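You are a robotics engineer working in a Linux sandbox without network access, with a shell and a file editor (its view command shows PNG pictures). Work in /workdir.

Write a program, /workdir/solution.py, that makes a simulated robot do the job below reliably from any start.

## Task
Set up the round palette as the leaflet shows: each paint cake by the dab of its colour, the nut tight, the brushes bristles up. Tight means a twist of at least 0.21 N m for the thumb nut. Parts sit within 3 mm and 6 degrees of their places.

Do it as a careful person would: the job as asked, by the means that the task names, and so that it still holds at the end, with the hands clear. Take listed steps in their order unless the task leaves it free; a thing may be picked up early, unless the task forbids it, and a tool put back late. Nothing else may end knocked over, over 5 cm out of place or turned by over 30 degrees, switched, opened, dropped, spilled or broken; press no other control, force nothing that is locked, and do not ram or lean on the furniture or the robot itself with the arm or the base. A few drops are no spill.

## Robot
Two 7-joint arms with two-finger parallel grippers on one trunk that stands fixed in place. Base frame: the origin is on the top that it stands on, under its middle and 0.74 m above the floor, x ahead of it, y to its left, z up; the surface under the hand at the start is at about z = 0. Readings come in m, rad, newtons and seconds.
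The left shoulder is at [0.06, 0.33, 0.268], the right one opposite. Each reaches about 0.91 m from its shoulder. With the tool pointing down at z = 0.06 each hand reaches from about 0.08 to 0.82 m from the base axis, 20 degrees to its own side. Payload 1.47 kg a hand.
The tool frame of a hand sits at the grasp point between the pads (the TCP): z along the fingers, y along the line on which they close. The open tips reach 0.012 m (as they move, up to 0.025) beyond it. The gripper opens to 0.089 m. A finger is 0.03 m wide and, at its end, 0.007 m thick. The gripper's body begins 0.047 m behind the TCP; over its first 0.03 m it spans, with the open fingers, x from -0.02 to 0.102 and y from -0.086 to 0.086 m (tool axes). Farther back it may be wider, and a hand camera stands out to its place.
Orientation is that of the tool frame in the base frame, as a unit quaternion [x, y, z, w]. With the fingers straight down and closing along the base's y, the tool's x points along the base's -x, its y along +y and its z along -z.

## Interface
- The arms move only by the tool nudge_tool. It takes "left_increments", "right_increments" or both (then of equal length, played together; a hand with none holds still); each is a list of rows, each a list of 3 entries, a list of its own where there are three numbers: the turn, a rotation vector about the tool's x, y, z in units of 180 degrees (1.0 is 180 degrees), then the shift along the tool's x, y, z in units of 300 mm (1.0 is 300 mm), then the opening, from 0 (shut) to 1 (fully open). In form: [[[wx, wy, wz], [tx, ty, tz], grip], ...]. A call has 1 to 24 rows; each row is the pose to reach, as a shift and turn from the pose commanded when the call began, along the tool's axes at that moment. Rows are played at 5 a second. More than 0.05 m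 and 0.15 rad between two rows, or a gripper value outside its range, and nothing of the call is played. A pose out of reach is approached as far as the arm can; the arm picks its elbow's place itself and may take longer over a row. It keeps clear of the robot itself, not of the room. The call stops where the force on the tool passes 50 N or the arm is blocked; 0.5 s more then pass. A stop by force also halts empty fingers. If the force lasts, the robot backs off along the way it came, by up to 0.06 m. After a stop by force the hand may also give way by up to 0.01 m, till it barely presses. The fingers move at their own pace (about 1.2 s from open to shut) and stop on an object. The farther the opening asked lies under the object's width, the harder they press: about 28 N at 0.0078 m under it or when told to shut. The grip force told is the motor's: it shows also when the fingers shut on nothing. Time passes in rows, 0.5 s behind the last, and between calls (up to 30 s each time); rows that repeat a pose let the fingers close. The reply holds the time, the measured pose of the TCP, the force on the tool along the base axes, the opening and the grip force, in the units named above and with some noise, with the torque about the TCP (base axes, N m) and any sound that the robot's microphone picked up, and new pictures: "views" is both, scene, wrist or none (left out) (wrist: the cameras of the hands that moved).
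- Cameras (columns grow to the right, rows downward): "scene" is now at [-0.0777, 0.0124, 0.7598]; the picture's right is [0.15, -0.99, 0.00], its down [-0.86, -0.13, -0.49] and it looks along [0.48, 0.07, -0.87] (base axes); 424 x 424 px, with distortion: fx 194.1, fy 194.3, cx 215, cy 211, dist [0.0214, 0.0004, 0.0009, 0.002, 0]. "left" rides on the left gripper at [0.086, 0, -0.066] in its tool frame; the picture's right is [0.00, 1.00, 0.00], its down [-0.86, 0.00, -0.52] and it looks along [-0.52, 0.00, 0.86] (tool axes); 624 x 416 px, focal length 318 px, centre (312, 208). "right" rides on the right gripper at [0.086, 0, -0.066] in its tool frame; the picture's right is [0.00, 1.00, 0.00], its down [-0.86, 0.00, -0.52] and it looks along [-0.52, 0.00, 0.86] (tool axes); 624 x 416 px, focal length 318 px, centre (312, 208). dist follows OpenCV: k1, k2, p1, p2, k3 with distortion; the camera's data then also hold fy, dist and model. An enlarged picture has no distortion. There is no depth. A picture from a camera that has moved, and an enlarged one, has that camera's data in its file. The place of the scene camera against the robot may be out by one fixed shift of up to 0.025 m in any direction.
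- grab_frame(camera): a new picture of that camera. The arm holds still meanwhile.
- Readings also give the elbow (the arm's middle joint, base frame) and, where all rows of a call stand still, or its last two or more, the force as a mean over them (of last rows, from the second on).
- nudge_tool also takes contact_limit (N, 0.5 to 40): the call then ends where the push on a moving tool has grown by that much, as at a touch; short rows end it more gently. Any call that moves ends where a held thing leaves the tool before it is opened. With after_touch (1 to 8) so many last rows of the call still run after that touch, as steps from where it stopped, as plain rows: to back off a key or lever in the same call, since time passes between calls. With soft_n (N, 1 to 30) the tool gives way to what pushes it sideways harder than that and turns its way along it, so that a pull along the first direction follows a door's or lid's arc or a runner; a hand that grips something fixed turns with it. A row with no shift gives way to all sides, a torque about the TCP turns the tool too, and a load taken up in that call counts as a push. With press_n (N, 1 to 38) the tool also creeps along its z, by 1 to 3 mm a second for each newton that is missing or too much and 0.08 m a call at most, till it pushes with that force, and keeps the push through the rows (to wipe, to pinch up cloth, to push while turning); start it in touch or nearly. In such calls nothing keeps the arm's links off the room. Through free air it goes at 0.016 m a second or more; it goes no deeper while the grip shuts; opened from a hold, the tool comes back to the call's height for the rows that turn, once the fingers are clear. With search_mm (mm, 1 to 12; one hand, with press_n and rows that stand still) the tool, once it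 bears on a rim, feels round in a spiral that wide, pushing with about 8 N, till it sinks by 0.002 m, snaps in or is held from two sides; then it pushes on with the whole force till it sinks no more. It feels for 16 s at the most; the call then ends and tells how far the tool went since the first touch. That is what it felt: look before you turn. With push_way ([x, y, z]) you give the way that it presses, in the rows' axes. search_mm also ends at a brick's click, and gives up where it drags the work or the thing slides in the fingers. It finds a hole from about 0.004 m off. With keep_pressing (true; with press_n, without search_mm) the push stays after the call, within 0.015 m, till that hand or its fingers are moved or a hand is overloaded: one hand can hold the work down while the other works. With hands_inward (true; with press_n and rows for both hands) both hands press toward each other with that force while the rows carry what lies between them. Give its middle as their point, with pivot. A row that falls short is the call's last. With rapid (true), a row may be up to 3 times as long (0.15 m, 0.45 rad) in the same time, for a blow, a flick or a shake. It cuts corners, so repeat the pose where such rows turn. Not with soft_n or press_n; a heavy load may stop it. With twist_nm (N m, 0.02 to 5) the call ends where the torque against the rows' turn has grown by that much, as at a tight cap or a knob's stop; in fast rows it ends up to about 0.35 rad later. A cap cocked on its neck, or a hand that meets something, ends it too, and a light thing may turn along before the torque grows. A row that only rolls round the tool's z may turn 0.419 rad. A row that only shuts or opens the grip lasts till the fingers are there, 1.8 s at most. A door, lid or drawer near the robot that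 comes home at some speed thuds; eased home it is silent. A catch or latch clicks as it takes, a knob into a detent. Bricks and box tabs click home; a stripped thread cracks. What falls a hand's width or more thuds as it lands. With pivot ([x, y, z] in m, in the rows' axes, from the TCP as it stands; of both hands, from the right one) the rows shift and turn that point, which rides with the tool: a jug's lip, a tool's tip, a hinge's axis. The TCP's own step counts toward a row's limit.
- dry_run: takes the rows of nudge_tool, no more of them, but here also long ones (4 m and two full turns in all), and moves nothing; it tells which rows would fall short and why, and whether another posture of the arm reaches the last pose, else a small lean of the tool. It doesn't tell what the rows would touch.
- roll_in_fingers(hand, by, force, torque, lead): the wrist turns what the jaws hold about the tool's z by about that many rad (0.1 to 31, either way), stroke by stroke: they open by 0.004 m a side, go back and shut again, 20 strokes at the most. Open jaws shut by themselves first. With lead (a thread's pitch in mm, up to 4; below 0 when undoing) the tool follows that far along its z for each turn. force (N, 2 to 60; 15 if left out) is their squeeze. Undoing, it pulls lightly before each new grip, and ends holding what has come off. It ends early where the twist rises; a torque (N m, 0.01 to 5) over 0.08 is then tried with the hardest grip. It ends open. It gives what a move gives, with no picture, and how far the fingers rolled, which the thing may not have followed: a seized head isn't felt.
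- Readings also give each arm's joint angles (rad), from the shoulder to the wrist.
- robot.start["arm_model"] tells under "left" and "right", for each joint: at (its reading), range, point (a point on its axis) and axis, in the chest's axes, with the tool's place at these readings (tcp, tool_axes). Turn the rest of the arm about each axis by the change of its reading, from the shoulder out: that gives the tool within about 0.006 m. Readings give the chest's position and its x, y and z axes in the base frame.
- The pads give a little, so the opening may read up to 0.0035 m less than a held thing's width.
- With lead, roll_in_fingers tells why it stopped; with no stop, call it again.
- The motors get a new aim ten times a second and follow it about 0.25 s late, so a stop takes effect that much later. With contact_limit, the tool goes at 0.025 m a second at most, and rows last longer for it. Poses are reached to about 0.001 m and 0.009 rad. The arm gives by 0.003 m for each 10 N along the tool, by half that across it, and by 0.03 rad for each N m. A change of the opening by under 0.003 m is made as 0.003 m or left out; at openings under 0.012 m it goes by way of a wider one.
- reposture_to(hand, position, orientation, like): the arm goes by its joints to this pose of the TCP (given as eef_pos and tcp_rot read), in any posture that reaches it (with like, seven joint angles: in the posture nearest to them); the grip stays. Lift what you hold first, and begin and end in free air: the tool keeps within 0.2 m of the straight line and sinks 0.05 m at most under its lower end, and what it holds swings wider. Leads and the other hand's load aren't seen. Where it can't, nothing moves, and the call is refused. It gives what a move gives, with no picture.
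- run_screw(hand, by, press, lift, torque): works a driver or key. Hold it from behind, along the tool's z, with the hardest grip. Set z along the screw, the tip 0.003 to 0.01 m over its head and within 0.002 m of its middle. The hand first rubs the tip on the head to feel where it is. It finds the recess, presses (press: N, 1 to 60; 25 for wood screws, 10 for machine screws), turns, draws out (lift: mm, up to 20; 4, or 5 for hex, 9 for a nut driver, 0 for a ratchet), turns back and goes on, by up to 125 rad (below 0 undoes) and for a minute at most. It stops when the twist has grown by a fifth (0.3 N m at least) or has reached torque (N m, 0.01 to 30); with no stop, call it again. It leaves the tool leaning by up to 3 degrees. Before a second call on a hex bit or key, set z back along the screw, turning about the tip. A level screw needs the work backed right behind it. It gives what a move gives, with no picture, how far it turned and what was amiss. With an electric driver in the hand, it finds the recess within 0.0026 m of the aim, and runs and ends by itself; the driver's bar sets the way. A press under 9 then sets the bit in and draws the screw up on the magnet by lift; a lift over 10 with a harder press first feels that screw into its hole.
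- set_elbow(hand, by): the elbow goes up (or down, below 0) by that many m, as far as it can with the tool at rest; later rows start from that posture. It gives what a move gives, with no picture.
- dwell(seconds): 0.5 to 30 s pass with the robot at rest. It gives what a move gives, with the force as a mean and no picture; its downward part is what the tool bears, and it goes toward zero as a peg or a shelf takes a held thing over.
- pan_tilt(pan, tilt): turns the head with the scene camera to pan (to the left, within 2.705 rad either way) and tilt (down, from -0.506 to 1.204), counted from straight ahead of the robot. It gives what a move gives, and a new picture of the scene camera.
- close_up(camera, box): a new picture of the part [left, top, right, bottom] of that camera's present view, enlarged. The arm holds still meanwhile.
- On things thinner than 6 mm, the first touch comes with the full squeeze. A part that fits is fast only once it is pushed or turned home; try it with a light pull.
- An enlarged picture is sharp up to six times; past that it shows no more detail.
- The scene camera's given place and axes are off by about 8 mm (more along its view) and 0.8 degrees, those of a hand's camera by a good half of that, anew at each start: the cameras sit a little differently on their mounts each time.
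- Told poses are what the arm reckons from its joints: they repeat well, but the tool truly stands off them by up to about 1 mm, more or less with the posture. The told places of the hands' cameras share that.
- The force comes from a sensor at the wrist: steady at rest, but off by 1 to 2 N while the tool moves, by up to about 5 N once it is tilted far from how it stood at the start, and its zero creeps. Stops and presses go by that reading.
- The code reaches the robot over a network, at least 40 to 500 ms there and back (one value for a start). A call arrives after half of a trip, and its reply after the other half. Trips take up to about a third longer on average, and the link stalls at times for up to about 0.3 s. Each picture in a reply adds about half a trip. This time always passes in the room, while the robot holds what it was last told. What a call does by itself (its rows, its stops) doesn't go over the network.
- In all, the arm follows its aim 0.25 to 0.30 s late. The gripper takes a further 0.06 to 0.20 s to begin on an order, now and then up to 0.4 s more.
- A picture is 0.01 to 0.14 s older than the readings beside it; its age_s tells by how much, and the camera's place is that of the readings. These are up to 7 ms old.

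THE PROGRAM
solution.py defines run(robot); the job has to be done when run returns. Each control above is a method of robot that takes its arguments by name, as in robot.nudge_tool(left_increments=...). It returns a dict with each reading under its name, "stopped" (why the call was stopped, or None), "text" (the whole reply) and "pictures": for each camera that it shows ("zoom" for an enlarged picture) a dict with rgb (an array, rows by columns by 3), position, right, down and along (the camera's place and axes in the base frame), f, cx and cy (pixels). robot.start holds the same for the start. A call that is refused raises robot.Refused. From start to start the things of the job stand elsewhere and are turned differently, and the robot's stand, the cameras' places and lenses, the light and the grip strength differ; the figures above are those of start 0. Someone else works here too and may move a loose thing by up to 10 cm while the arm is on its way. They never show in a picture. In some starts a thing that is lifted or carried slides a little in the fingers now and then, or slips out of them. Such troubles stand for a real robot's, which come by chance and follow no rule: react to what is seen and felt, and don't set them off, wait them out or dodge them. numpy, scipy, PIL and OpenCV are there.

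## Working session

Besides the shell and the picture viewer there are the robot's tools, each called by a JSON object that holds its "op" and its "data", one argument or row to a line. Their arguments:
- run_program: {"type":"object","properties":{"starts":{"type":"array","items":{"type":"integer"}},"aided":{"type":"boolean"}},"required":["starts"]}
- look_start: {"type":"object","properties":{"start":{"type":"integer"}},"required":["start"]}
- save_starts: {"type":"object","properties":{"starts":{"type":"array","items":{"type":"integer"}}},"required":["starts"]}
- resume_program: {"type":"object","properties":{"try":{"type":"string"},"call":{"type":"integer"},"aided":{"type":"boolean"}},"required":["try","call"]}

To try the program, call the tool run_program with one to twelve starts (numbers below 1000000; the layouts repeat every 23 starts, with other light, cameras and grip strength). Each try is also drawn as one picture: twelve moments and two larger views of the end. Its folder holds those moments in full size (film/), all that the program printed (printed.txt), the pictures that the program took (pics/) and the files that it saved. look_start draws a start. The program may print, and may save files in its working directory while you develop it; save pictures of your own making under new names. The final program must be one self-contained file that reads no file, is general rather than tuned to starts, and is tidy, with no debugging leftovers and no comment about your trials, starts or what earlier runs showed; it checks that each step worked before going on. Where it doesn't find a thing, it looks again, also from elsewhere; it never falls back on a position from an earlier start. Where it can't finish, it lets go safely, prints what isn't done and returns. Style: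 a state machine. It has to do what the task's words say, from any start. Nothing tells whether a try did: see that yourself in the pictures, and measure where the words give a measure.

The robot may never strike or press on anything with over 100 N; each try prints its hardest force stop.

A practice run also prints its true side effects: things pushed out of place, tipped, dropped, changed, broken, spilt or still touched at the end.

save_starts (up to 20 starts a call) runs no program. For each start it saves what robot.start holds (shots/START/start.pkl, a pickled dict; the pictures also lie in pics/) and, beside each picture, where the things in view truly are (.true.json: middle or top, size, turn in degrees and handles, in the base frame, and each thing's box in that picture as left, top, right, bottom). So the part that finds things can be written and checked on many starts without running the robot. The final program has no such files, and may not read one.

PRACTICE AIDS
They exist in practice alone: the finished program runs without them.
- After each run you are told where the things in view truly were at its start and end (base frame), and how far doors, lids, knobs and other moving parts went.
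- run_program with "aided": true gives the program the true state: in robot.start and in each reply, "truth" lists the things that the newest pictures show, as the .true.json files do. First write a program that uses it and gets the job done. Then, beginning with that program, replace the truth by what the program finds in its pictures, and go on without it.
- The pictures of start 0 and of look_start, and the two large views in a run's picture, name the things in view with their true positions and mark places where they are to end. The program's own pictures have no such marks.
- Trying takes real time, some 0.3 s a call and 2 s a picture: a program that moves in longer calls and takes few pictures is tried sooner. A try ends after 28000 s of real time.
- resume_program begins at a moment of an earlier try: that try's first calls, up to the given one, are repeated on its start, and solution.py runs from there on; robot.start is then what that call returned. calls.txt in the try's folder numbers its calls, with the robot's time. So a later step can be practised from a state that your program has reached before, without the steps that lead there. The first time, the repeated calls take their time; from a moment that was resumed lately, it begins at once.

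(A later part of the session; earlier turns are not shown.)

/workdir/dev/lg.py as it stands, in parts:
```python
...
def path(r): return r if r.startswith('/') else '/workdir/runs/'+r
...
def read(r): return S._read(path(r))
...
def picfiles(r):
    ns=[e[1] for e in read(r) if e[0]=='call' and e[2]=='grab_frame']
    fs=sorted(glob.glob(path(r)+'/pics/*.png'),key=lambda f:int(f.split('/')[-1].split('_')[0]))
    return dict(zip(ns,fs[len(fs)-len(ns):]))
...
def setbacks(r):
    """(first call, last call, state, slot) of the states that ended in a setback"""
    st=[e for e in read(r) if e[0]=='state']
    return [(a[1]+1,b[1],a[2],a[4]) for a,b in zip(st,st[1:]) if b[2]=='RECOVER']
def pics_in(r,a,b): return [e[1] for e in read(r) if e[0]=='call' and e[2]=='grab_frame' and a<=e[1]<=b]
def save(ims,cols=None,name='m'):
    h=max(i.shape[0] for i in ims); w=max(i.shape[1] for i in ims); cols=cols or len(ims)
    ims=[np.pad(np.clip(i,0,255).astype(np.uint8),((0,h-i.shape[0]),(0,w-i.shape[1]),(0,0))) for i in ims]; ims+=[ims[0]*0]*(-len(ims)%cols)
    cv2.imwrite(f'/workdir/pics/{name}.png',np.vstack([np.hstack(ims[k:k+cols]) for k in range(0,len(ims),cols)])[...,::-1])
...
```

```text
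truly, at the start (base frame, m): palette dish middle [0.35, 0.13, 0.05], turned -90.0 degrees; yellow paint cake middle [0.46, 0.339, 0.01], turned -79.0 degrees; orange paint cake middle [0.133, 0.234, 0.01], turned 29.0 degrees; red paint cake middle [0.162, -0.124, 0.01], turned -40.0 degrees; pink paint cake middle [0.263, -0.152, 0.01], turned -79.0 degrees; purple paint cake middle [0.449, -0.13, 0.01], turned -126.0 degrees; blue paint cake middle [0.319, -0.081, 0.01], turned -64.0 degrees; teal paint cake middle [0.411, 0.42, 0.01], turned -83.0 degrees; green paint cake middle [0.241, -0.079, 0.01], turned -177.0 degrees; brown paint cake middle [0.201, 0.337, 0.01], turned 153.0 degrees; grey paint cake middle [0.413, -0.06, 0.01], turned -63.0 degrees; black paint cake middle [0.335, 0.345, 0.01], turned -74.0 degrees; brush plate middle [0.527, 0.11, 0.007], turned -1.0 degrees; brush plate middle [0.49, 0.539, 0.007], turned -91.0 degrees; spacer sleeve middle [0.183, 0.048, 0.025], turned 37.0 degrees; class brush middle [0.262, 0.536, 0.018], turned -106.0 degrees
truly, at the end (base frame, m): palette dish middle [0.35, 0.13, 0.05], turned -90.0 degrees; yellow paint cake middle [0.445, 0.131, 0.022], turned 77.0 degrees; orange paint cake middle [0.433, 0.082, 0.022], turned 116.0 degrees; red paint cake middle [0.397, 0.047, 0.022], turned 25.0 degrees; pink paint cake middle [0.35, 0.035, 0.022], turned -132.0 degrees; purple paint cake middle [0.302, 0.048, 0.022], turned 62.0 degrees; blue paint cake middle [0.267, 0.082, 0.022], turned -46.0 degrees; teal paint cake middle [0.255, 0.131, 0.022], turned 59.0 degrees; green paint cake middle [0.267, 0.178, 0.022], turned 139.0 degrees; beige paint cake middle [0.302, 0.213, 0.022], turned -116.0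 degrees; brown paint cake middle [0.35, 0.225, 0.022], turned 26.0 degrees; grey paint cake middle [0.398, 0.212, 0.022], turned -123.0 degrees; black paint cake middle [0.432, 0.177, 0.022], turned -45.0 degrees; brush plate middle [0.35, 0.13, 0.083], turned 90.0 degrees; brush plate middle [0.35, 0.13, 0.019], turned -180.0 degrees; spacer sleeve middle [0.349, 0.13, 0.051], turned 39.0 degrees
FLING grey paint cake
carry: the grey paint cake has left the fingers
FLING brown paint cake
carry: the brown paint cake has left the fingers
FLING brush plate
carry: the brush plate has left the fingers
insert: the brush plate stopped 10.7 mm over its seat
insert: the brush plate stopped 12.2 mm over its seat
align: as the brush plate sits in the fingers, they have no room
align: as the brush plate sits in the fingers, they have no room
FLING thumb nut
carry: the thumb nut has left the fingers
drag: the thumb nut is hemmed in
drag: the right arm cannot get to where it is wanted
drag: the thumb nut is hemmed in
drag: the right arm cannot get to where it is wanted
search: the thumb nut is not to be found
drag: the thumb nut is hemmed in
drag: the right arm cannot get to where it is wanted
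drag: the thumb nut is hemmed in
drag: the right arm cannot get to where it is wanted
drag: the thumb nut is hemmed in
drag: the right arm cannot get to where it is wanted
drag: the thumb nut is hemmed in
drag: the right arm cannot get to where it is wanted
drag: the thumb nut is hemmed in
drag: the right arm cannot get to where it is wanted
drag: the thumb nut is hemmed in
drag: the right arm cannot get to where it is wanted
drag: the thumb nut is hemmed in
drag: the right arm cannot get to where it is wanted
drag: the thumb nut is hemmed in
drag: the right arm cannot get to where it is wanted
drag: the thumb nut is hemmed in
drag: the right arm cannot get to where it is wanted
drag: the thumb nut is hemmed in
drag: the right arm cannot get to where it is wanted
DEV STOP
calls 918 sim 1880 real 2773 cpu 524

start 3008: the program ran to its end; ended at 1648 s after 684 calls; force stops 0; side effects: none; picture: runs/039_start3008/film.png
truly, at the start (base frame, m): palette dish middle [0.359, -0.222, 0.05], turned -86.0 degrees; yellow paint cake middle [0.449, -0.017, 0.01], turned -87.0 degrees; orange paint cake middle [0.241, -0.035, 0.01], turned -75.0 degrees; red paint cake middle [0.122, -0.49, 0.01], turned -105.0 degrees; pink paint cake middle [0.278, -0.492, 0.01], turned -102.0 degrees; blue paint cake middle [0.297, -0.429, 0.01], turned -78.0 degrees; teal paint cake middle [0.429, 0.051, 0.01], turned 175.0 degrees; green paint cake middle [0.209, -0.473, 0.01], turned 60.0 degrees; beige paint cake middle [0.088, -0.033, 0.01], turned -7.0 degrees; brown paint cake middle [0.225, 0.029, 0.01], turned -126.0 degrees; grey paint cake middle [0.386, -0.407, 0.01], turned -97.0 degrees; black paint cake middle [0.342, -0.038, 0.01], turned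 -91.0 degrees; brush plate middle [0.156, -0.2, 0.007], turned -136.0 degrees; brush plate middle [0.513, 0.076, 0.007], turned 106.0 degrees; spacer sleeve middle [0.537, -0.269, 0.025], turned -126.0 degrees; class brush middle [0.375, 0.186, 0.018], turned -101.0 degrees
truly, at the end (base frame, m): palette dish middle [0.359, -0.222, 0.05], turned -86.0 degrees; yellow paint cake middle [0.454, -0.215, 0.022], turned -93.0 degrees; orange paint cake middle [0.445, -0.264, 0.022], turned -133.0 degrees; red paint cake middle [0.411, -0.301, 0.022], turned -29.0 degrees; pink paint cake middle [0.365, -0.317, 0.022], turned -52.0 degrees; purple paint cake middle [0.317, -0.307, 0.022], turned -53.0 degrees; blue paint cake middle [0.28, -0.275, 0.022], turned 53.0 degrees; teal paint cake middle [0.265, -0.228, 0.022], turned -115.0 degrees; green paint cake middle [0.273, -0.179, 0.022], turned -148.0 degrees; beige paint cake middle [0.306, -0.143, 0.022], turned 52.0 degrees; brown paint cake middle [0.352, -0.127, 0.022], turned 60.0 degrees; grey paint cake middle [0.401, -0.136, 0.022], turned 168.0 degrees; black paint cake middle [0.438, -0.169, 0.022], turned 178.0 degrees; brush plate middle [0.359, -0.222, 0.083], turned -176.0 degrees; brush plate middle [0.359, -0.222, 0.019], turned -87.0 degrees; spacer sleeve middle [0.36, -0.222, 0.051], turned -124.0 degrees
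FLING yellow paint cake
carry: the yellow paint cake has left the fingers
FLING green paint cake
carry: the green paint cake has left the fingers
FLING brush plate
carry: the brush plate has left the fingers
FLING thumb nut
carry: the thumb nut has left the fingers
grasp: the thumb nut is not where it was
align: the dish is not where it was
the palette is set up
calls 684 sim 1648 real 2465 cpu 212

start 3009: the program ran to its end; ended at 1103 s after 627 calls; force stops 0; side effects: none; picture: runs/039_start3009/film.png
truly, at the start (base frame, m): palette dish middle [0.338, 0.069, 0.05], turned -90.0 degrees; yellow paint cake middle [0.375, 0.271, 0.01], turned -93.0 degrees; orange paint cake middle [0.26, 0.289, 0.01], turned -91.0 degrees; red paint cake middle [0.231, -0.2, 0.01], turned -2.0 degrees; pink paint cake middle [0.32, -0.191, 0.01], turned -86.0 degrees; purple paint cake middle [0.378, -0.193, 0.01], turned -91.0 degrees; blue paint cake middle [0.291, -0.11, 0.01], turned -109.0 degrees; teal paint cake middle [0.385, 0.33, 0.01], turned -96.0 degrees; green paint cake middle [0.164, -0.128, 0.01], turned -178.0 degrees; beige paint cake middle [0.04, 0.207, 0.01], turned -120.0 degrees; brown paint cake middle [0.184, 0.282, 0.01], turned -62.0 degrees; grey paint cake middle [0.402, -0.135, 0.01], turned -81.0 degrees; black paint cake middle [0.314, 0.306, 0.01], turned -88.0 degrees; brush plate middle [0.462, 0.288, 0.007], turned -157.0 degrees; brush plate middle [0.405, 0.429, 0.007], turned -38.0 degrees; spacer sleeve middle [0.348, -0.354, 0.025], turned -117.0 degrees
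truly, at the end (base frame, m): palette dish middle [0.338, 0.069, 0.05], turned -90.0 degrees; yellow paint cake middle [0.434, 0.07, 0.022], turned -173.0 degrees; orange paint cake middle [0.42, 0.022, 0.022], turned 140.0 degrees; red paint cake middle [0.386, -0.013, 0.022], turned 10.0 degrees; pink paint cake middle [0.339, -0.025, 0.022], turned 49.0 degrees; purple paint cake middle [0.291, -0.012, 0.022], turned -49.0 degrees; blue paint cake middle [0.256, 0.022, 0.022], turned 75.0 degrees; teal paint cake middle [0.243, 0.069, 0.022], turned -136.0 degrees; green paint cake middle [0.256, 0.117, 0.022], turned -148.0 degrees; beige paint cake middle [0.29, 0.152, 0.022], turned -35.0 degrees; brown paint cake middle [0.337, 0.164, 0.022], turned -45.0 degrees; grey paint cake middle [0.386, 0.152, 0.022], turned -99.0 degrees; black paint cake middle [0.421, 0.117, 0.022], turned 36.0 degrees; brush plate middle [0.471, 0.32, 0.007], turned -36.0 degrees; brush plate middle [0.347, 0.097, 0.038], turned 87.0 degrees; spacer sleeve middle [0.348, -0.354, 0.025], turned -117.0 degrees
FLING green paint cake
carry: the green paint cake has left the fingers
verify: the green paint cake does not sit in its place
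grasp: the grey paint cake is not where it was
approach: the grey paint cake is not where it was
FLING grey paint cake
carry: the grey paint cake has left the fingers
FLING brush plate
carry: the brush plate has left the fingers
grasp: the brush plate is not where it was
grasp: the brush plate is not where it was
grasp: the brush plate is not where it was
grasp: the brush plate is not where it was
grasp: the brush plate is not where it was
grasp: the brush plate is not where it was
approach: the brush plate is not where it was
DEV STOP
calls 627 sim 1103 real 1564 cpu 173

start 3010: the program ran to its end; ended at 1787 s after 767 calls; force stops 1, the hardest at 50 N; side effects: none; picture: runs/039_start3010/film.png
truly, at the start (base frame, m): palette dish middle [0.361, 0.1, 0.05], turned -91.0 degrees; yellow paint cake middle [0.403, 0.284, 0.01], turned -88.0 degrees; orange paint cake middle [0.178, 0.304, 0.01], turned -123.0 degrees; red paint cake middle [0.128, -0.219, 0.01], turned -1.0 degrees; pink paint cake middle [0.264, -0.192, 0.01], turned -69.0 degrees; purple paint cake middle [0.412, -0.188, 0.01], turned -106.0 degrees; blue paint cake middle [0.28, -0.122, 0.01], turned -103.0 degrees; teal paint cake middle [0.4, 0.344, 0.01], turned -90.0 degrees; green paint cake middle [0.156, -0.129, 0.01], turned -85.0 degrees; beige paint cake middle [0.182, 0.399, 0.01], turned 11.0 degrees; brown paint cake middle [0.288, 0.377, 0.01], turned -61.0 degrees; grey paint cake middle [0.379, -0.092, 0.01], turned -117.0 degrees; black paint cake middle [0.319, 0.287, 0.01], turned -110.0 degrees; brush plate middle [0.569, 0.384, 0.007], turned 41.0 degrees; brush plate middle [0.479, 0.356, 0.007], turned -84.0 degrees; spacer sleeve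 middle [0.52, -0.234, 0.025], turned 93.0 degrees
truly, at the end (base frame, m): palette dish middle [0.361, 0.1, 0.05], turned -91.0 degrees; yellow paint cake middle [0.456, 0.1, 0.022], turned -146.0 degrees; orange paint cake middle [0.443, 0.051, 0.022], turned 144.0 degrees; red paint cake middle [0.407, 0.018, 0.022], turned -21.0 degrees; pink paint cake middle [0.361, 0.006, 0.022], turned -42.0 degrees; purple paint cake middle [0.313, 0.019, 0.022], turned -107.0 degrees; blue paint cake middle [0.278, 0.053, 0.022], turned 27.0 degrees; teal paint cake middle [0.266, 0.101, 0.022], turned -151.0 degrees; green paint cake middle [0.279, 0.149, 0.022], turned 67.0 degrees; beige paint cake middle [0.315, 0.183, 0.022], turned 127.0 degrees; brown paint cake middle [0.362, 0.195, 0.022], turned -170.0 degrees; grey paint cake middle [0.409, 0.182, 0.022], turned 23.0 degrees; black paint cake middle [0.444, 0.147, 0.022], turned -53.0 degrees; brush plate middle [0.362, 0.1, 0.019], turned -90.0 degrees; brush plate middle [0.362, 0.1, 0.083], turned 89.0 degrees; spacer sleeve middle [0.361, 0.1, 0.051], turned 19.0 degrees
grasp: the fingers have not got the brown paint cake
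FLING brown paint cake
carry: the brown paint cake has left the fingers
FLING beige paint cake
carry: the beige paint cake has left the fingers
FLING thumb nut
carry: the thumb nut has left the fingers
align: the dish is not where it was
insert: the brush stopped 77.2 mm over its seat
carry: the right arm was stopped on its way: stopped (right hand): the held thing left the tool; the commanded pose is now the measured one
carry: the left arm was stopped on its way: stopped (left hand): the held thing left the tool; the commanded pose is now the measured one
grasp: the left hand was stopped: stopped in row 5 (left hand): the held thing left the tool; the commanded pose is now the measured one
grasp: the fingers have not got the brush
carry: the left arm was stopped on its way: stopped (left hand): the held thing left the tool; the commanded pose is now the measured one
the palette is set up
calls 767 sim 1786 real 2466 cpu 165

start 3011: the program ran to its end; ended at 1237 s after 663 calls; force stops 3, the hardest at 62 N; side effects: none; picture: runs/039_start3011/film.png
truly, at the start (base frame, m): palette dish middle [0.3, -0.17, 0.05], turned -90.0 degrees; yellow paint cake middle [0.344, 0.022, 0.01], turned -92.0 degrees; orange paint cake middle [0.079, -0.062, 0.01], turned 115.0 degrees; red paint cake middle [0.075, -0.472, 0.01], turned 19.0 degrees; pink paint cake middle [0.203, -0.439, 0.01], turned 158.0 degrees; purple paint cake middle [0.283, -0.449, 0.01], turned -74.0 degrees; blue paint cake middle [0.24, -0.355, 0.01], turned -98.0 degrees; teal paint cake middle [0.34, 0.079, 0.01], turned -83.0 degrees; green paint cake middle [0.092, -0.228, 0.01], turned 180.0 degrees; beige paint cake middle [0.103, 0.106, 0.01], turned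 116.0 degrees; brown paint cake middle [0.2, 0.111, 0.01], turned 95.0 degrees; grey paint cake middle [0.377, -0.361, 0.01], turned 71.0 degrees; black paint cake middle [0.273, 0.045, 0.01], turned -169.0 degrees; brush plate middle [0.41, 0.014, 0.007], turned -91.0 degrees; brush plate middle [0.124, 0.212, 0.007], turned -131.0 degrees; spacer sleeve middle [0.458, -0.472, 0.025], turned -42.0 degrees
truly, at the end (base frame, m): palette dish middle [0.3, -0.17, 0.05], turned -90.0 degrees; yellow paint cake middle [0.395, -0.17, 0.022], turned -9.0 degrees; orange paint cake middle [0.383, -0.217, 0.022], turned -179.0 degrees; red paint cake middle [0.348, -0.253, 0.022], turned 143.0 degrees; pink paint cake middle [0.301, -0.265, 0.022], turned -73.0 degrees; purple paint cake middle [0.253, -0.253, 0.022], turned 74.0 degrees; blue paint cake middle [0.218, -0.217, 0.022], turned -145.0 degrees; teal paint cake middle [0.205, -0.17, 0.022], turned 36.0 degrees; green paint cake middle [0.218, -0.122, 0.022], turned 164.0 degrees; beige paint cake middle [0.253, -0.087, 0.022], turned -37.0 degrees; brown paint cake middle [0.3, -0.074, 0.022], turned -76.0 degrees; grey paint cake middle [0.348, -0.088, 0.022], turned 59.0 degrees; black paint cake middle [0.383, -0.122, 0.022], turned -49.0 degrees; brush plate middle [0.3, -0.169, 0.083], turned -90.0 degrees; brush plate middle [0.3, -0.169, 0.019], turned -88.0 degrees; spacer sleeve middle [0.3, -0.169, 0.051], turned -41.0 degrees
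grasp: the right hand was stopped: stopped in row 6 (right hand): the held thing left the tool; the commanded pose is now the measured one
FLING purple paint cake
carry: the purple paint cake has left the fingers
FLING beige paint cake
carry: the beige paint cake has left the fingers
FLING thumb nut
carry: the thumb nut has left the fingers
grasp: the thumb nut is not where it was
approach: the right hand was stopped: stopped in row 2 (right hand): the force on the tool passed its limit at 50 N (the readings are from after the stop); the commanded pose is now the measured one
grasp: the thumb nut is not where it was
grasp: the fingers have not got the thumb nut
grasp: the thumb nut is not where it was
grasp: the thumb nut is not where it was
approach: the right hand was stopped: stopped in row 2 (right hand): the force on the tool passed its limit at 62 N (the readings are from after the stop); the commanded pose is now the measured one
grasp: the thumb nut is not where it was
approach: the right hand was stopped: stopped in row 2 (right hand): the force on the tool passed its limit at 55 N (the readings are from after the stop); the commanded pose is now the measured one
grasp: the thumb nut is not where it was
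drag: the thumb nut is hemmed in
drag: the left arm cannot get to where it is wanted
grasp: the fingers have not got the thumb nut
grasp: the thumb nut is not where it was
DEV STOP
calls 663 sim 1237 real 1854 cpu 281
```

```bash
cd /workdir && cat > /tmp/sb.py <<'E'
import sys; sys.path[:0]=['/workdir/dev']
from lg import *
for s in sys.argv[1:]:
    r=glob.glob(f'/workdir/runs/{s}')[0].split('/')[-1]
    print(r,[(a,b,st[:4],sl.split()[0]+sl[-4:]) for a,b,st,sl in setbacks(r)][:26])
    for e in read(r):
        if e[0]=='call' and 'passed its limit' in (e[4].get('stopped') or ''): print('  FORCE',e[1],e[2],e[4]['stopped'][:100])
E
python3 /tmp/sb.py 039_start3010 039_start3011 039_start3009 039_start3007 039_start3003 039_start3001 039_start3000 039_start3006
```

```text
039_start3010 [(250, 252, 'GRAS', 'browncake'), (271, 274, 'CARR', 'browncake'), (299, 303, 'SET_', 'browncake'), (344, 347, 'CARR', 'beigecake'), (458, 461, 'CARR', 'thumb nut'), (489, 489, 'ALIG', 'thumb nut'), (571, 575, 'INSE', 'brushrush'), (605, 605, 'CARR', 'brushrush'), (654, 654, 'CARR', 'brushrush'), (675, 678, 'GRAS', 'brushrush'), (697, 698, 'GRAS', 'brushrush'), (720, 720, 'CARR', 'brushrush')]
  FORCE 71 nudge_tool stopped in row 2 (right hand): the force on the tool passed its limit at 50 N (the readings are from
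039_start3011 [(187, 190, 'GRAS', 'bluecake'), (228, 231, 'CARR', 'purplecake'), (338, 343, 'CARR', 'beigecake'), (366, 370, 'SET_', 'beigecake'), (463, 466, 'CARR', 'thumb nut'), (484, 484, 'GRAS', 'thumb nut'), (497, 501, 'APPR', 'thumb nut'), (507, 507, 'GRAS', 'thumb nut'), (527, 528, 'GRAS', 'thumb nut'), (546, 546, 'GRAS', 'thumb nut'), (563, 563, 'GRAS', 'thumb nut'), (576, 580, 'APPR', 'thumb nut'), (586, 586, 'GRAS', 'thumb nut'), (598, 602, 'APPR', 'thumb nut'), (608, 608, 'GRAS', 'thumb nut'), (623, 624, 'DRAG', 'thumb nut'), (641, 643, 'GRAS', 'thumb nut'), (662, 662, 'GRAS', 'thumb nut')]
  FORCE 501 nudge_tool stopped in row 2 (right hand): the force on the tool passed its limit at 50 N (the readings are from
  FORCE 580 nudge_tool stopped in row 2 (right hand): the force on the tool passed its limit at 62 N (the readings are from
  FORCE 602 nudge_tool stopped in row 2 (right hand): the force on the tool passed its limit at 55 N (the readings are from
039_start3009 [(141, 146, 'CARR', 'greencake'), (149, 153, 'VERI', 'greencake'), (269, 269, 'GRAS', 'greycake'), (271, 273, 'APPR', 'greycake'), (284, 288, 'CARR', 'greycake'), (364, 368, 'CARR', 'brushlate'), (392, 395, 'SET_', 'brushlate'), (410, 410, 'GRAS', 'brushlate'), (432, 435, 'SET_', 'brushlate'), (451, 451, 'GRAS', 'brushlate'), (472, 474, 'SET_', 'brushlate'), (489, 489, 'GRAS', 'brushlate'), (510, 515, 'SET_', 'brushlate'), (530, 530, 'GRAS', 'brushlate'), (552, 555, 'SET_', 'brushlate'), (570, 570, 'GRAS', 'brushlate'), (589, 593, 'SET_', 'brushlate'), (609, 609, 'GRAS', 'brushlate'), (624, 626, 'APPR', 'brushlate')]
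039_start3007 [(237, 243, 'CARR', 'greycake'), (285, 288, 'CARR', 'browncake'), (348, 352, 'CARR', 'brushlate'), (379, 384, 'INSE', 'brushlate'), (396, 401, 'INSE', 'brushlate'), (413, 413, 'ALIG', 'brushlate'), (419, 419, 'ALIG', 'brushlate'), (422, 424, 'SET_', 'brushlate'), (443, 445, 'SET_', 'brushlate'), (520, 524, 'CARR', 'thumb nut'), (551, 552, 'DRAG', 'thumb nut'), (563, 564, 'DRAG', 'thumb nut'), (565, 731, 'SEAR', 'thumb nut'), (751, 752, 'DRAG', 'thumb nut'), (764, 765, 'DRAG', 'thumb nut'), (776, 777, 'DRAG', 'thumb nut'), (789, 790, 'DRAG', 'thumb nut'), (804, 805, 'DRAG', 'thumb nut'), (819, 820, 'DRAG', 'thumb nut'), (830, 831, 'DRAG', 'thumb nut'), (842, 843, 'DRAG', 'thumb nut'), (877, 878, 'DRAG', 'thumb nut'), (917, 918, 'DRAG', 'thumb nut')]
039_start3003 [(124, 127, 'CARR', 'yellowcake'), (256, 259, 'GRAS', 'greycake'), (280, 286, 'CARR', 'greycake'), (367, 370, 'CARR', 'brushlate'), (449, 453, 'CARR', 'thumb nut'), (456, 460, 'VERI', 'thumb nut'), (588, 592, 'INSE', 'brushrush'), (602, 606, 'INSE', 'brushrush'), (668, 675, 'CARR', 'brushrush'), (677, 682, 'VERI', 'brushrush'), (724, 726, 'DRAG', 'brushrush'), (737, 738, 'DRAG', 'brushrush'), (750, 752, 'DRAG', 'brushrush'), (764, 765, 'DRAG', 'brushrush'), (777, 778, 'DRAG', 'brushrush'), (790, 792, 'DRAG', 'brushrush'), (804, 805, 'DRAG', 'brushrush'), (817, 818, 'DRAG', 'brushrush'), (831, 832, 'DRAG', 'brushrush'), (843, 844, 'DRAG', 'brushrush'), (855, 857, 'DRAG', 'brushrush'), (869, 870, 'DRAG', 'brushrush'), (885, 887, 'DRAG', 'brushrush'), (901, 902, 'DRAG', 'brushrush')]
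039_start3001 [(118, 118, 'GRAS', 'yellowcake'), (249, 253, 'CARR', 'greycake'), (295, 299, 'CARR', 'browncake'), (311, 313, 'APPR', 'browncake'), (314, 314, 'APPR', 'browncake'), (315, 315, 'APPR', 'browncake'), (316, 316, 'APPR', 'browncake'), (317, 317, 'APPR', 'browncake'), (318, 318, 'APPR', 'browncake'), (319, 319, 'APPR', 'browncake'), (320, 320, 'APPR', 'browncake'), (321, 321, 'APPR', 'browncake'), (322, 322, 'APPR', 'browncake'), (323, 323, 'APPR', 'browncake'), (324, 324, 'APPR', 'browncake'), (325, 325, 'APPR', 'browncake')]
039_start3000 [(129, 135, 'CARR', 'yellowcake'), (192, 197, 'INSE', 'greencake'), (245, 250, 'CARR', 'bluecake'), (455, 459, 'CARR', 'thumb nut'), (489, 497, 'INSE', 'thumb nut'), (509, 517, 'INSE', 'thumb nut'), (529, 537, 'INSE', 'thumb nut'), (547, 555, 'INSE', 'thumb nut'), (558, 561, 'SET_', 'thumb nut'), (583, 587, 'SET_', 'thumb nut'), (616, 616, 'ALIG', 'thumb nut'), (745, 752, 'CARR', 'brushrush'), (754, 812, 'SEAR', 'brushrush'), (813, 873, 'SEAR', 'brushrush'), (874, 930, 'SEAR', 'brushrush'), (931, 982, 'SEAR', 'brushrush'), (983, 1040, 'SEAR', 'brushrush'), (1041, 1102, 'SEAR', 'brushrush'), (1103, 1161, 'SEAR', 'brushrush'), (1162, 1210, 'SEAR', 'brushrush'), (1211, 1269, 'SEAR', 'brushrush'), (1270, 1330, 'SEAR', 'brushrush'), (1331, 1382, 'SEAR', 'brushrush'), (1383, 1443, 'SEAR', 'brushrush'), (1444, 1496, 'SEAR', 'brushrush')]
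039_start3006 [(81, 81, 'GRAS', 'redcake'), (83, 85, 'APPR', 'redcake'), (137, 140, 'CARR', 'yellowcake'), (143, 147, 'VERI', 'yellowcake'), (228, 232, 'CARR', 'bluecake'), (429, 432, 'CARR', 'thumb nut'), (446, 451, 'DRAG', 'thumb nut'), (465, 470, 'DRAG', 'thumb nut'), (483, 487, 'DRAG', 'thumb nut'), (501, 506, 'DRAG', 'thumb nut'), (519, 524, 'DRAG', 'thumb nut'), (538, 543, 'DRAG', 'thumb nut'), (568, 572, 'SET_', 'thumb nut'), (594, 594, 'ALIG', 'thumb nut')]
```

```bash
cd /workdir && python3 dev/lg.py 039_start3010 58 82 | cut -c1-230; python3 dev/lg.py 039_start3011 492 508 | cut -c1-230; cat > /tmp/v.py <<'E'
import sys; sys.path[:0]=['/workdir/dev']
from lg import *
ims=[]
for r,a,b in (('039_start3010',58,76),('039_start3011',484,508)):
    for n in pics_in(r,a,b)[-6:]:
        im=cv2.imread(picfiles(r)[n])[:400,82:542,::-1].copy(); cv2.putText(im,f'{r[-4:]} {n}',(5,25),0,.7,(255,255,0),2); ims.append(im)
save(ims,4)
E
python3 /tmp/v.py
```

```text
58 repos r   [335.8, -61.5, 252.6] F [0.6, -0.2, 0.3] w 0.0519 0.0 
59 repos r   [264.5, -188.4, 146.7] F [0.4, -0.1, 0.3] w 0.0519 0.1 
60 pic right
61 nudge r 2r g51.8  [264.5, -191.0, 82.0] F [0.4, -0.4, -0.2] w 0.0519 0.2 
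-- GRASP pink paint cake t=143
62 pic right
63 nudge r 2r g51.8 {'contact_limit': 5} [264.3, -190.9, 32.5] F [0.2, -0.1, 0.3] w 0.0519 0.0 
64 nudge r 1r g27.8  [264.3, -191.0, 32.6] F [-0.2, 0.0, 0.7] w 0.0379 24.1 
65 nudge r 6r g27.8  [264.0, -191.2, 147.5] F [0.0, 0.0, -0.3] w 0.0379 24.2 
-- CARRY pink paint cake t=151
66 repos r   [360.2, 6.6, 146.9] F [0.0, -0.6, -0.1] w 0.0379 24.6 
-- ALIGN pink paint cake t=153
67 pic right
68 nudge r 5r g27.8 {'contact_limit': 8} [359.2, 7.0, 64.3] F [0.0, -0.1, -0.1] w 0.0379 24.1 
69 pic right
-- INSERT pink paint cake t=158
70 nudge r 1r g27.8 {'contact_limit': 8} [359.3, 7.0, 56.7] F [0.5, -0.3, -0.4] w 0.0379 24.6 
71 nudge r 2r g27.8 {'contact_limit': 8} [360.5, 6.4, 45.1] F [0.1, -0.2, -0.2] w 0.0379 24.7 stopped in row 2 : the force on the tool passed its limit at 50 N (the
-- RELEASE pink paint cake t=162
72 nudge r 1r g46.8  [360.6, 6.5, 45.3] F [0.1, -0.1, 0.2] w 0.0468 0.1 
73 nudge r 6r g46.8  [360.0, 7.0, 148.5] F [0.0, 0.1, 0.3] w 0.0468 0.1 
-- VERIFY pink paint cake t=166
74 pic right
-- CHOOSE pink paint cake t=166
-- APPROACH red paint cake t=166
75 nudge r 1r g51.8  [359.9, 7.0, 148.1] F [-0.1, 0.2, 0.3] w 0.0517 0.1 
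76 repos r   [134.0, -210.4, 151.2] F [0.6, -0.6, 0.2] w 0.0517 0.1 
77 pic right
78 nudge r 2r g51.8  [132.0, -211.8, 86.8] F [0.4, -0.7, 0.5] w 0.0517 0.1 
-- GRASP red paint cake t=174
79 pic right
80 nudge r 2r g51.8 {'contact_limit': 5} [132.2, -211.0, 36.2] F [0.5, -0.3, 0.9] w 0.0517 0.1 
81 nudge r 1r g27.8  [132.2, -211.0, 36.3] F [0.5, -0.2, 1.2] w 0.0379 24.7 
82 nudge r 6r g27.8  [132.5, -211.3, 151.6] F [0.3, -1.0, -0.2] w 0.0379 24.7 
-- CARRY red paint cake t=182
492 repos r   [345.0, -247.0, 126.8] F [-0.2, 0.1, 0.1] w 0.0117 0.0 
493 pic right
494 repos r   [356.0, -226.0, 323.5] F [-0.2, 0.1, 0.0] w 0.0117 0.0 
495 repos r   [388.1, -162.8, 113.7] F [-0.2, 0.1, -0.5] w 0.0117 0.2 
496 pic right
-- CHOOSE thumb nut t=872
-- APPROACH thumb nut t=872
497 nudge r 1r g41.0  [387.7, -162.9, 113.8] F [-0.3, 0.1, -0.3] w 0.0408 0.0 
498 repos r   [358.5, -190.0, 240.3] F [-0.2, 0.0, -0.1] w 0.0408 0.1 
499 repos r   [329.8, -218.8, 146.0] F [-0.3, 0.2, 0.1] w 0.0408 0.1 
500 pic right
501 nudge r 2r g41.0  [331.1, -219.6, 104.7] F [0.1, -1.3, 1.8] w 0.0408 0.0 stopped in row 2 : the force on the tool passed its limit at 50 N (the
-- RECOVER thumb nut t=885
502 nudge r 2r g41.0 {'contact_limit': 16} [331.9, -219.6, 142.4] F [-0.3, 0.1, 0.0] w 0.0408 0.0 
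-- CHOOSE thumb nut t=887
-- APPROACH thumb nut t=887
503 nudge r 1r g41.0  [331.5, -219.7, 142.2] F [-0.2, 0.2, 0.0] w 0.0408 0.1 
504 repos r   [329.5, -219.1, 146.1] F [-0.7, 0.0, -0.4] w 0.0408 0.0 
505 pic right
506 nudge r 2r g41.0  [332.1, -219.9, 104.0] F [-7.2, 0.4, 29.4] w 0.0437 6.6 
-- GRASP thumb nut t=891
507 pic right
-- RECOVER thumb nut t=891
508 nudge r 1r g52.7  [332.0, -219.9, 103.6] F [-0.4, -0.1, 0.1] w 0.0525 0.1 
```

View /workdir/pics/m.png

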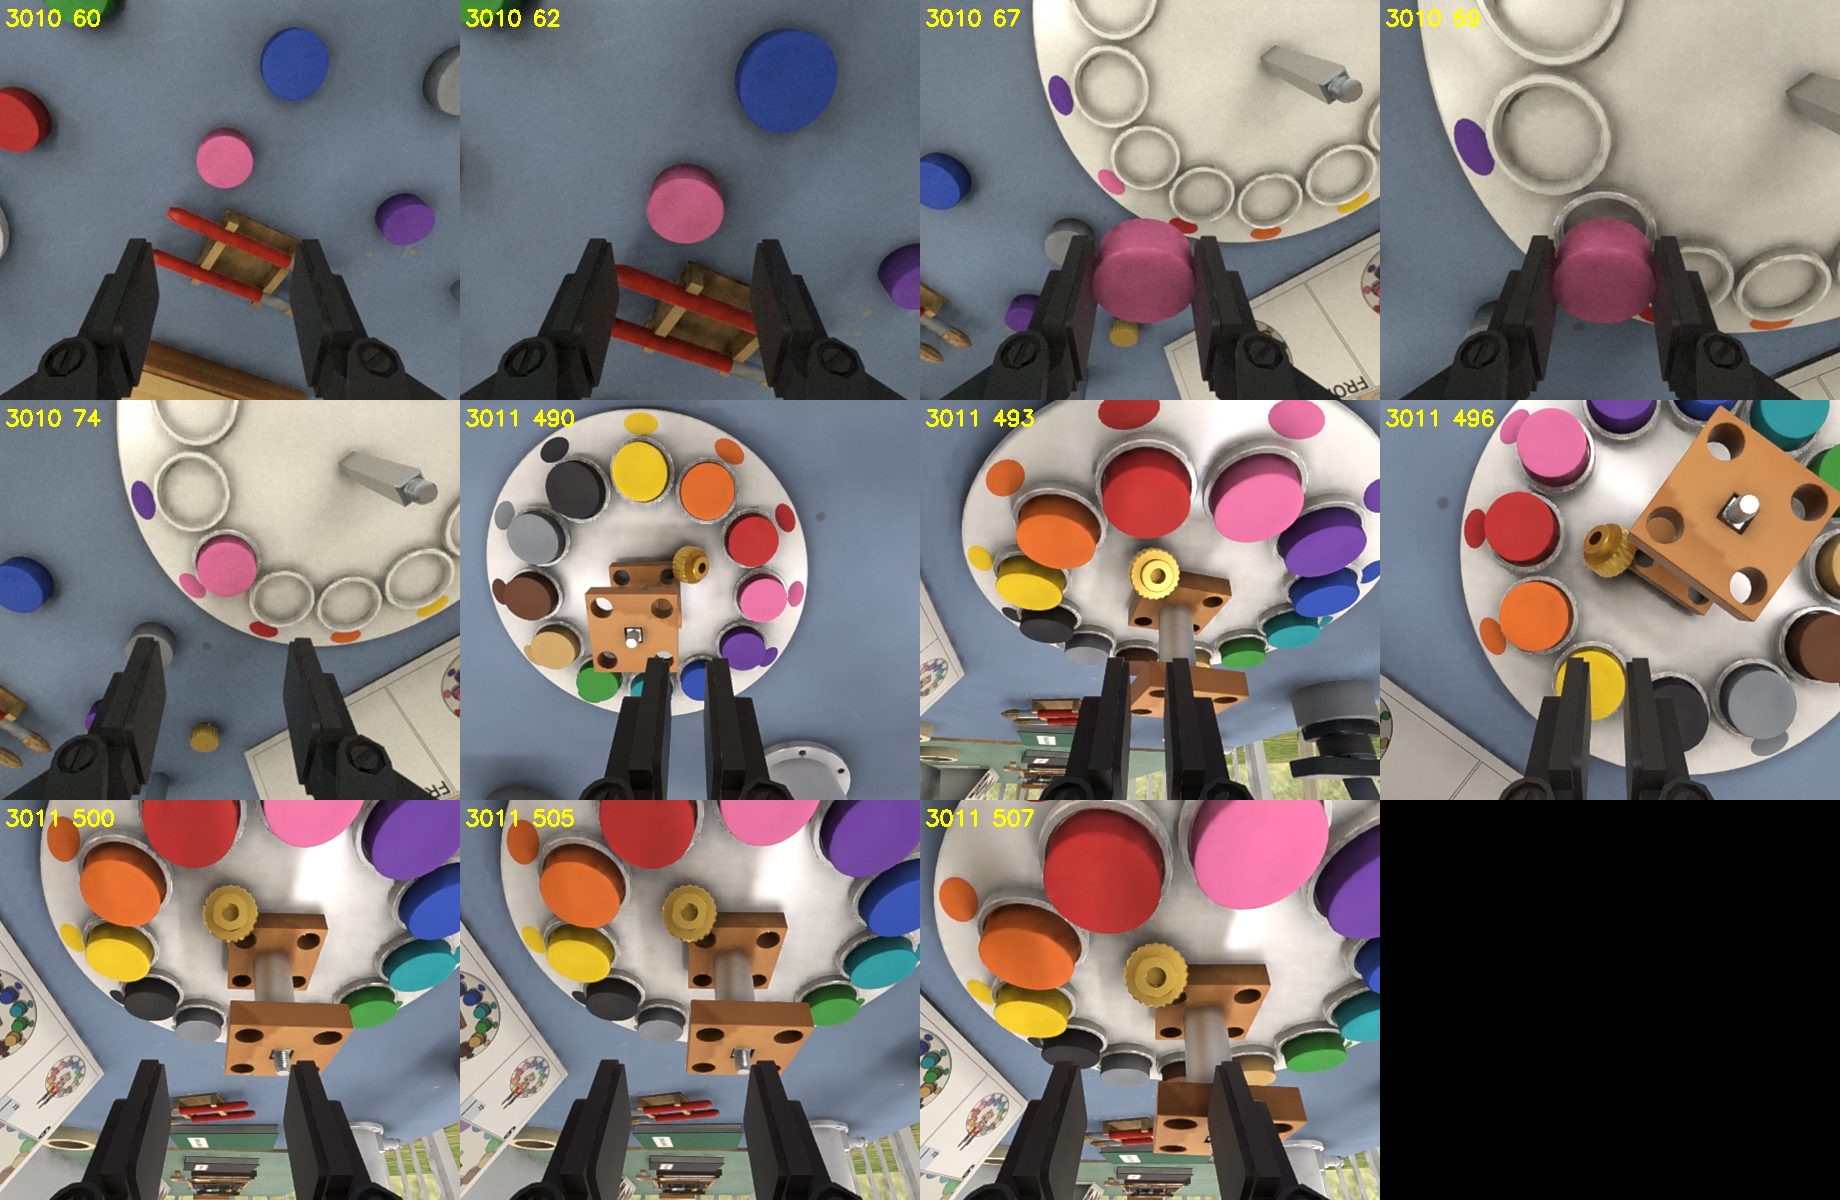

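```bash
cd /workdir && cat > /tmp/v.py <<'E'
import sys; sys.path[:0]=['/workdir/dev']
from lg import *
ims=[]
for r,ns in (('039_start3007',(525,550,2)),('039_start3003',(700,724,3)),('039_start3000',(754,775,3)),('039_start3001',(300,311,2)),('039_start3009',(369,391,2)),('039_start3009',(396,431,4))):
    for n in pics_in(r,*ns[:2])[-ns[2]:]:
        im=cv2.imread(picfiles(r)[n])[:400,82:542,::-1].copy(); cv2.putText(im,f'{r[-4:]} {n}',(5,25),0,.7,(255,255,0),2); ims.append(im)
save(ims,4)
E
python3 /tmp/v.py
```

```text
(no output)
```

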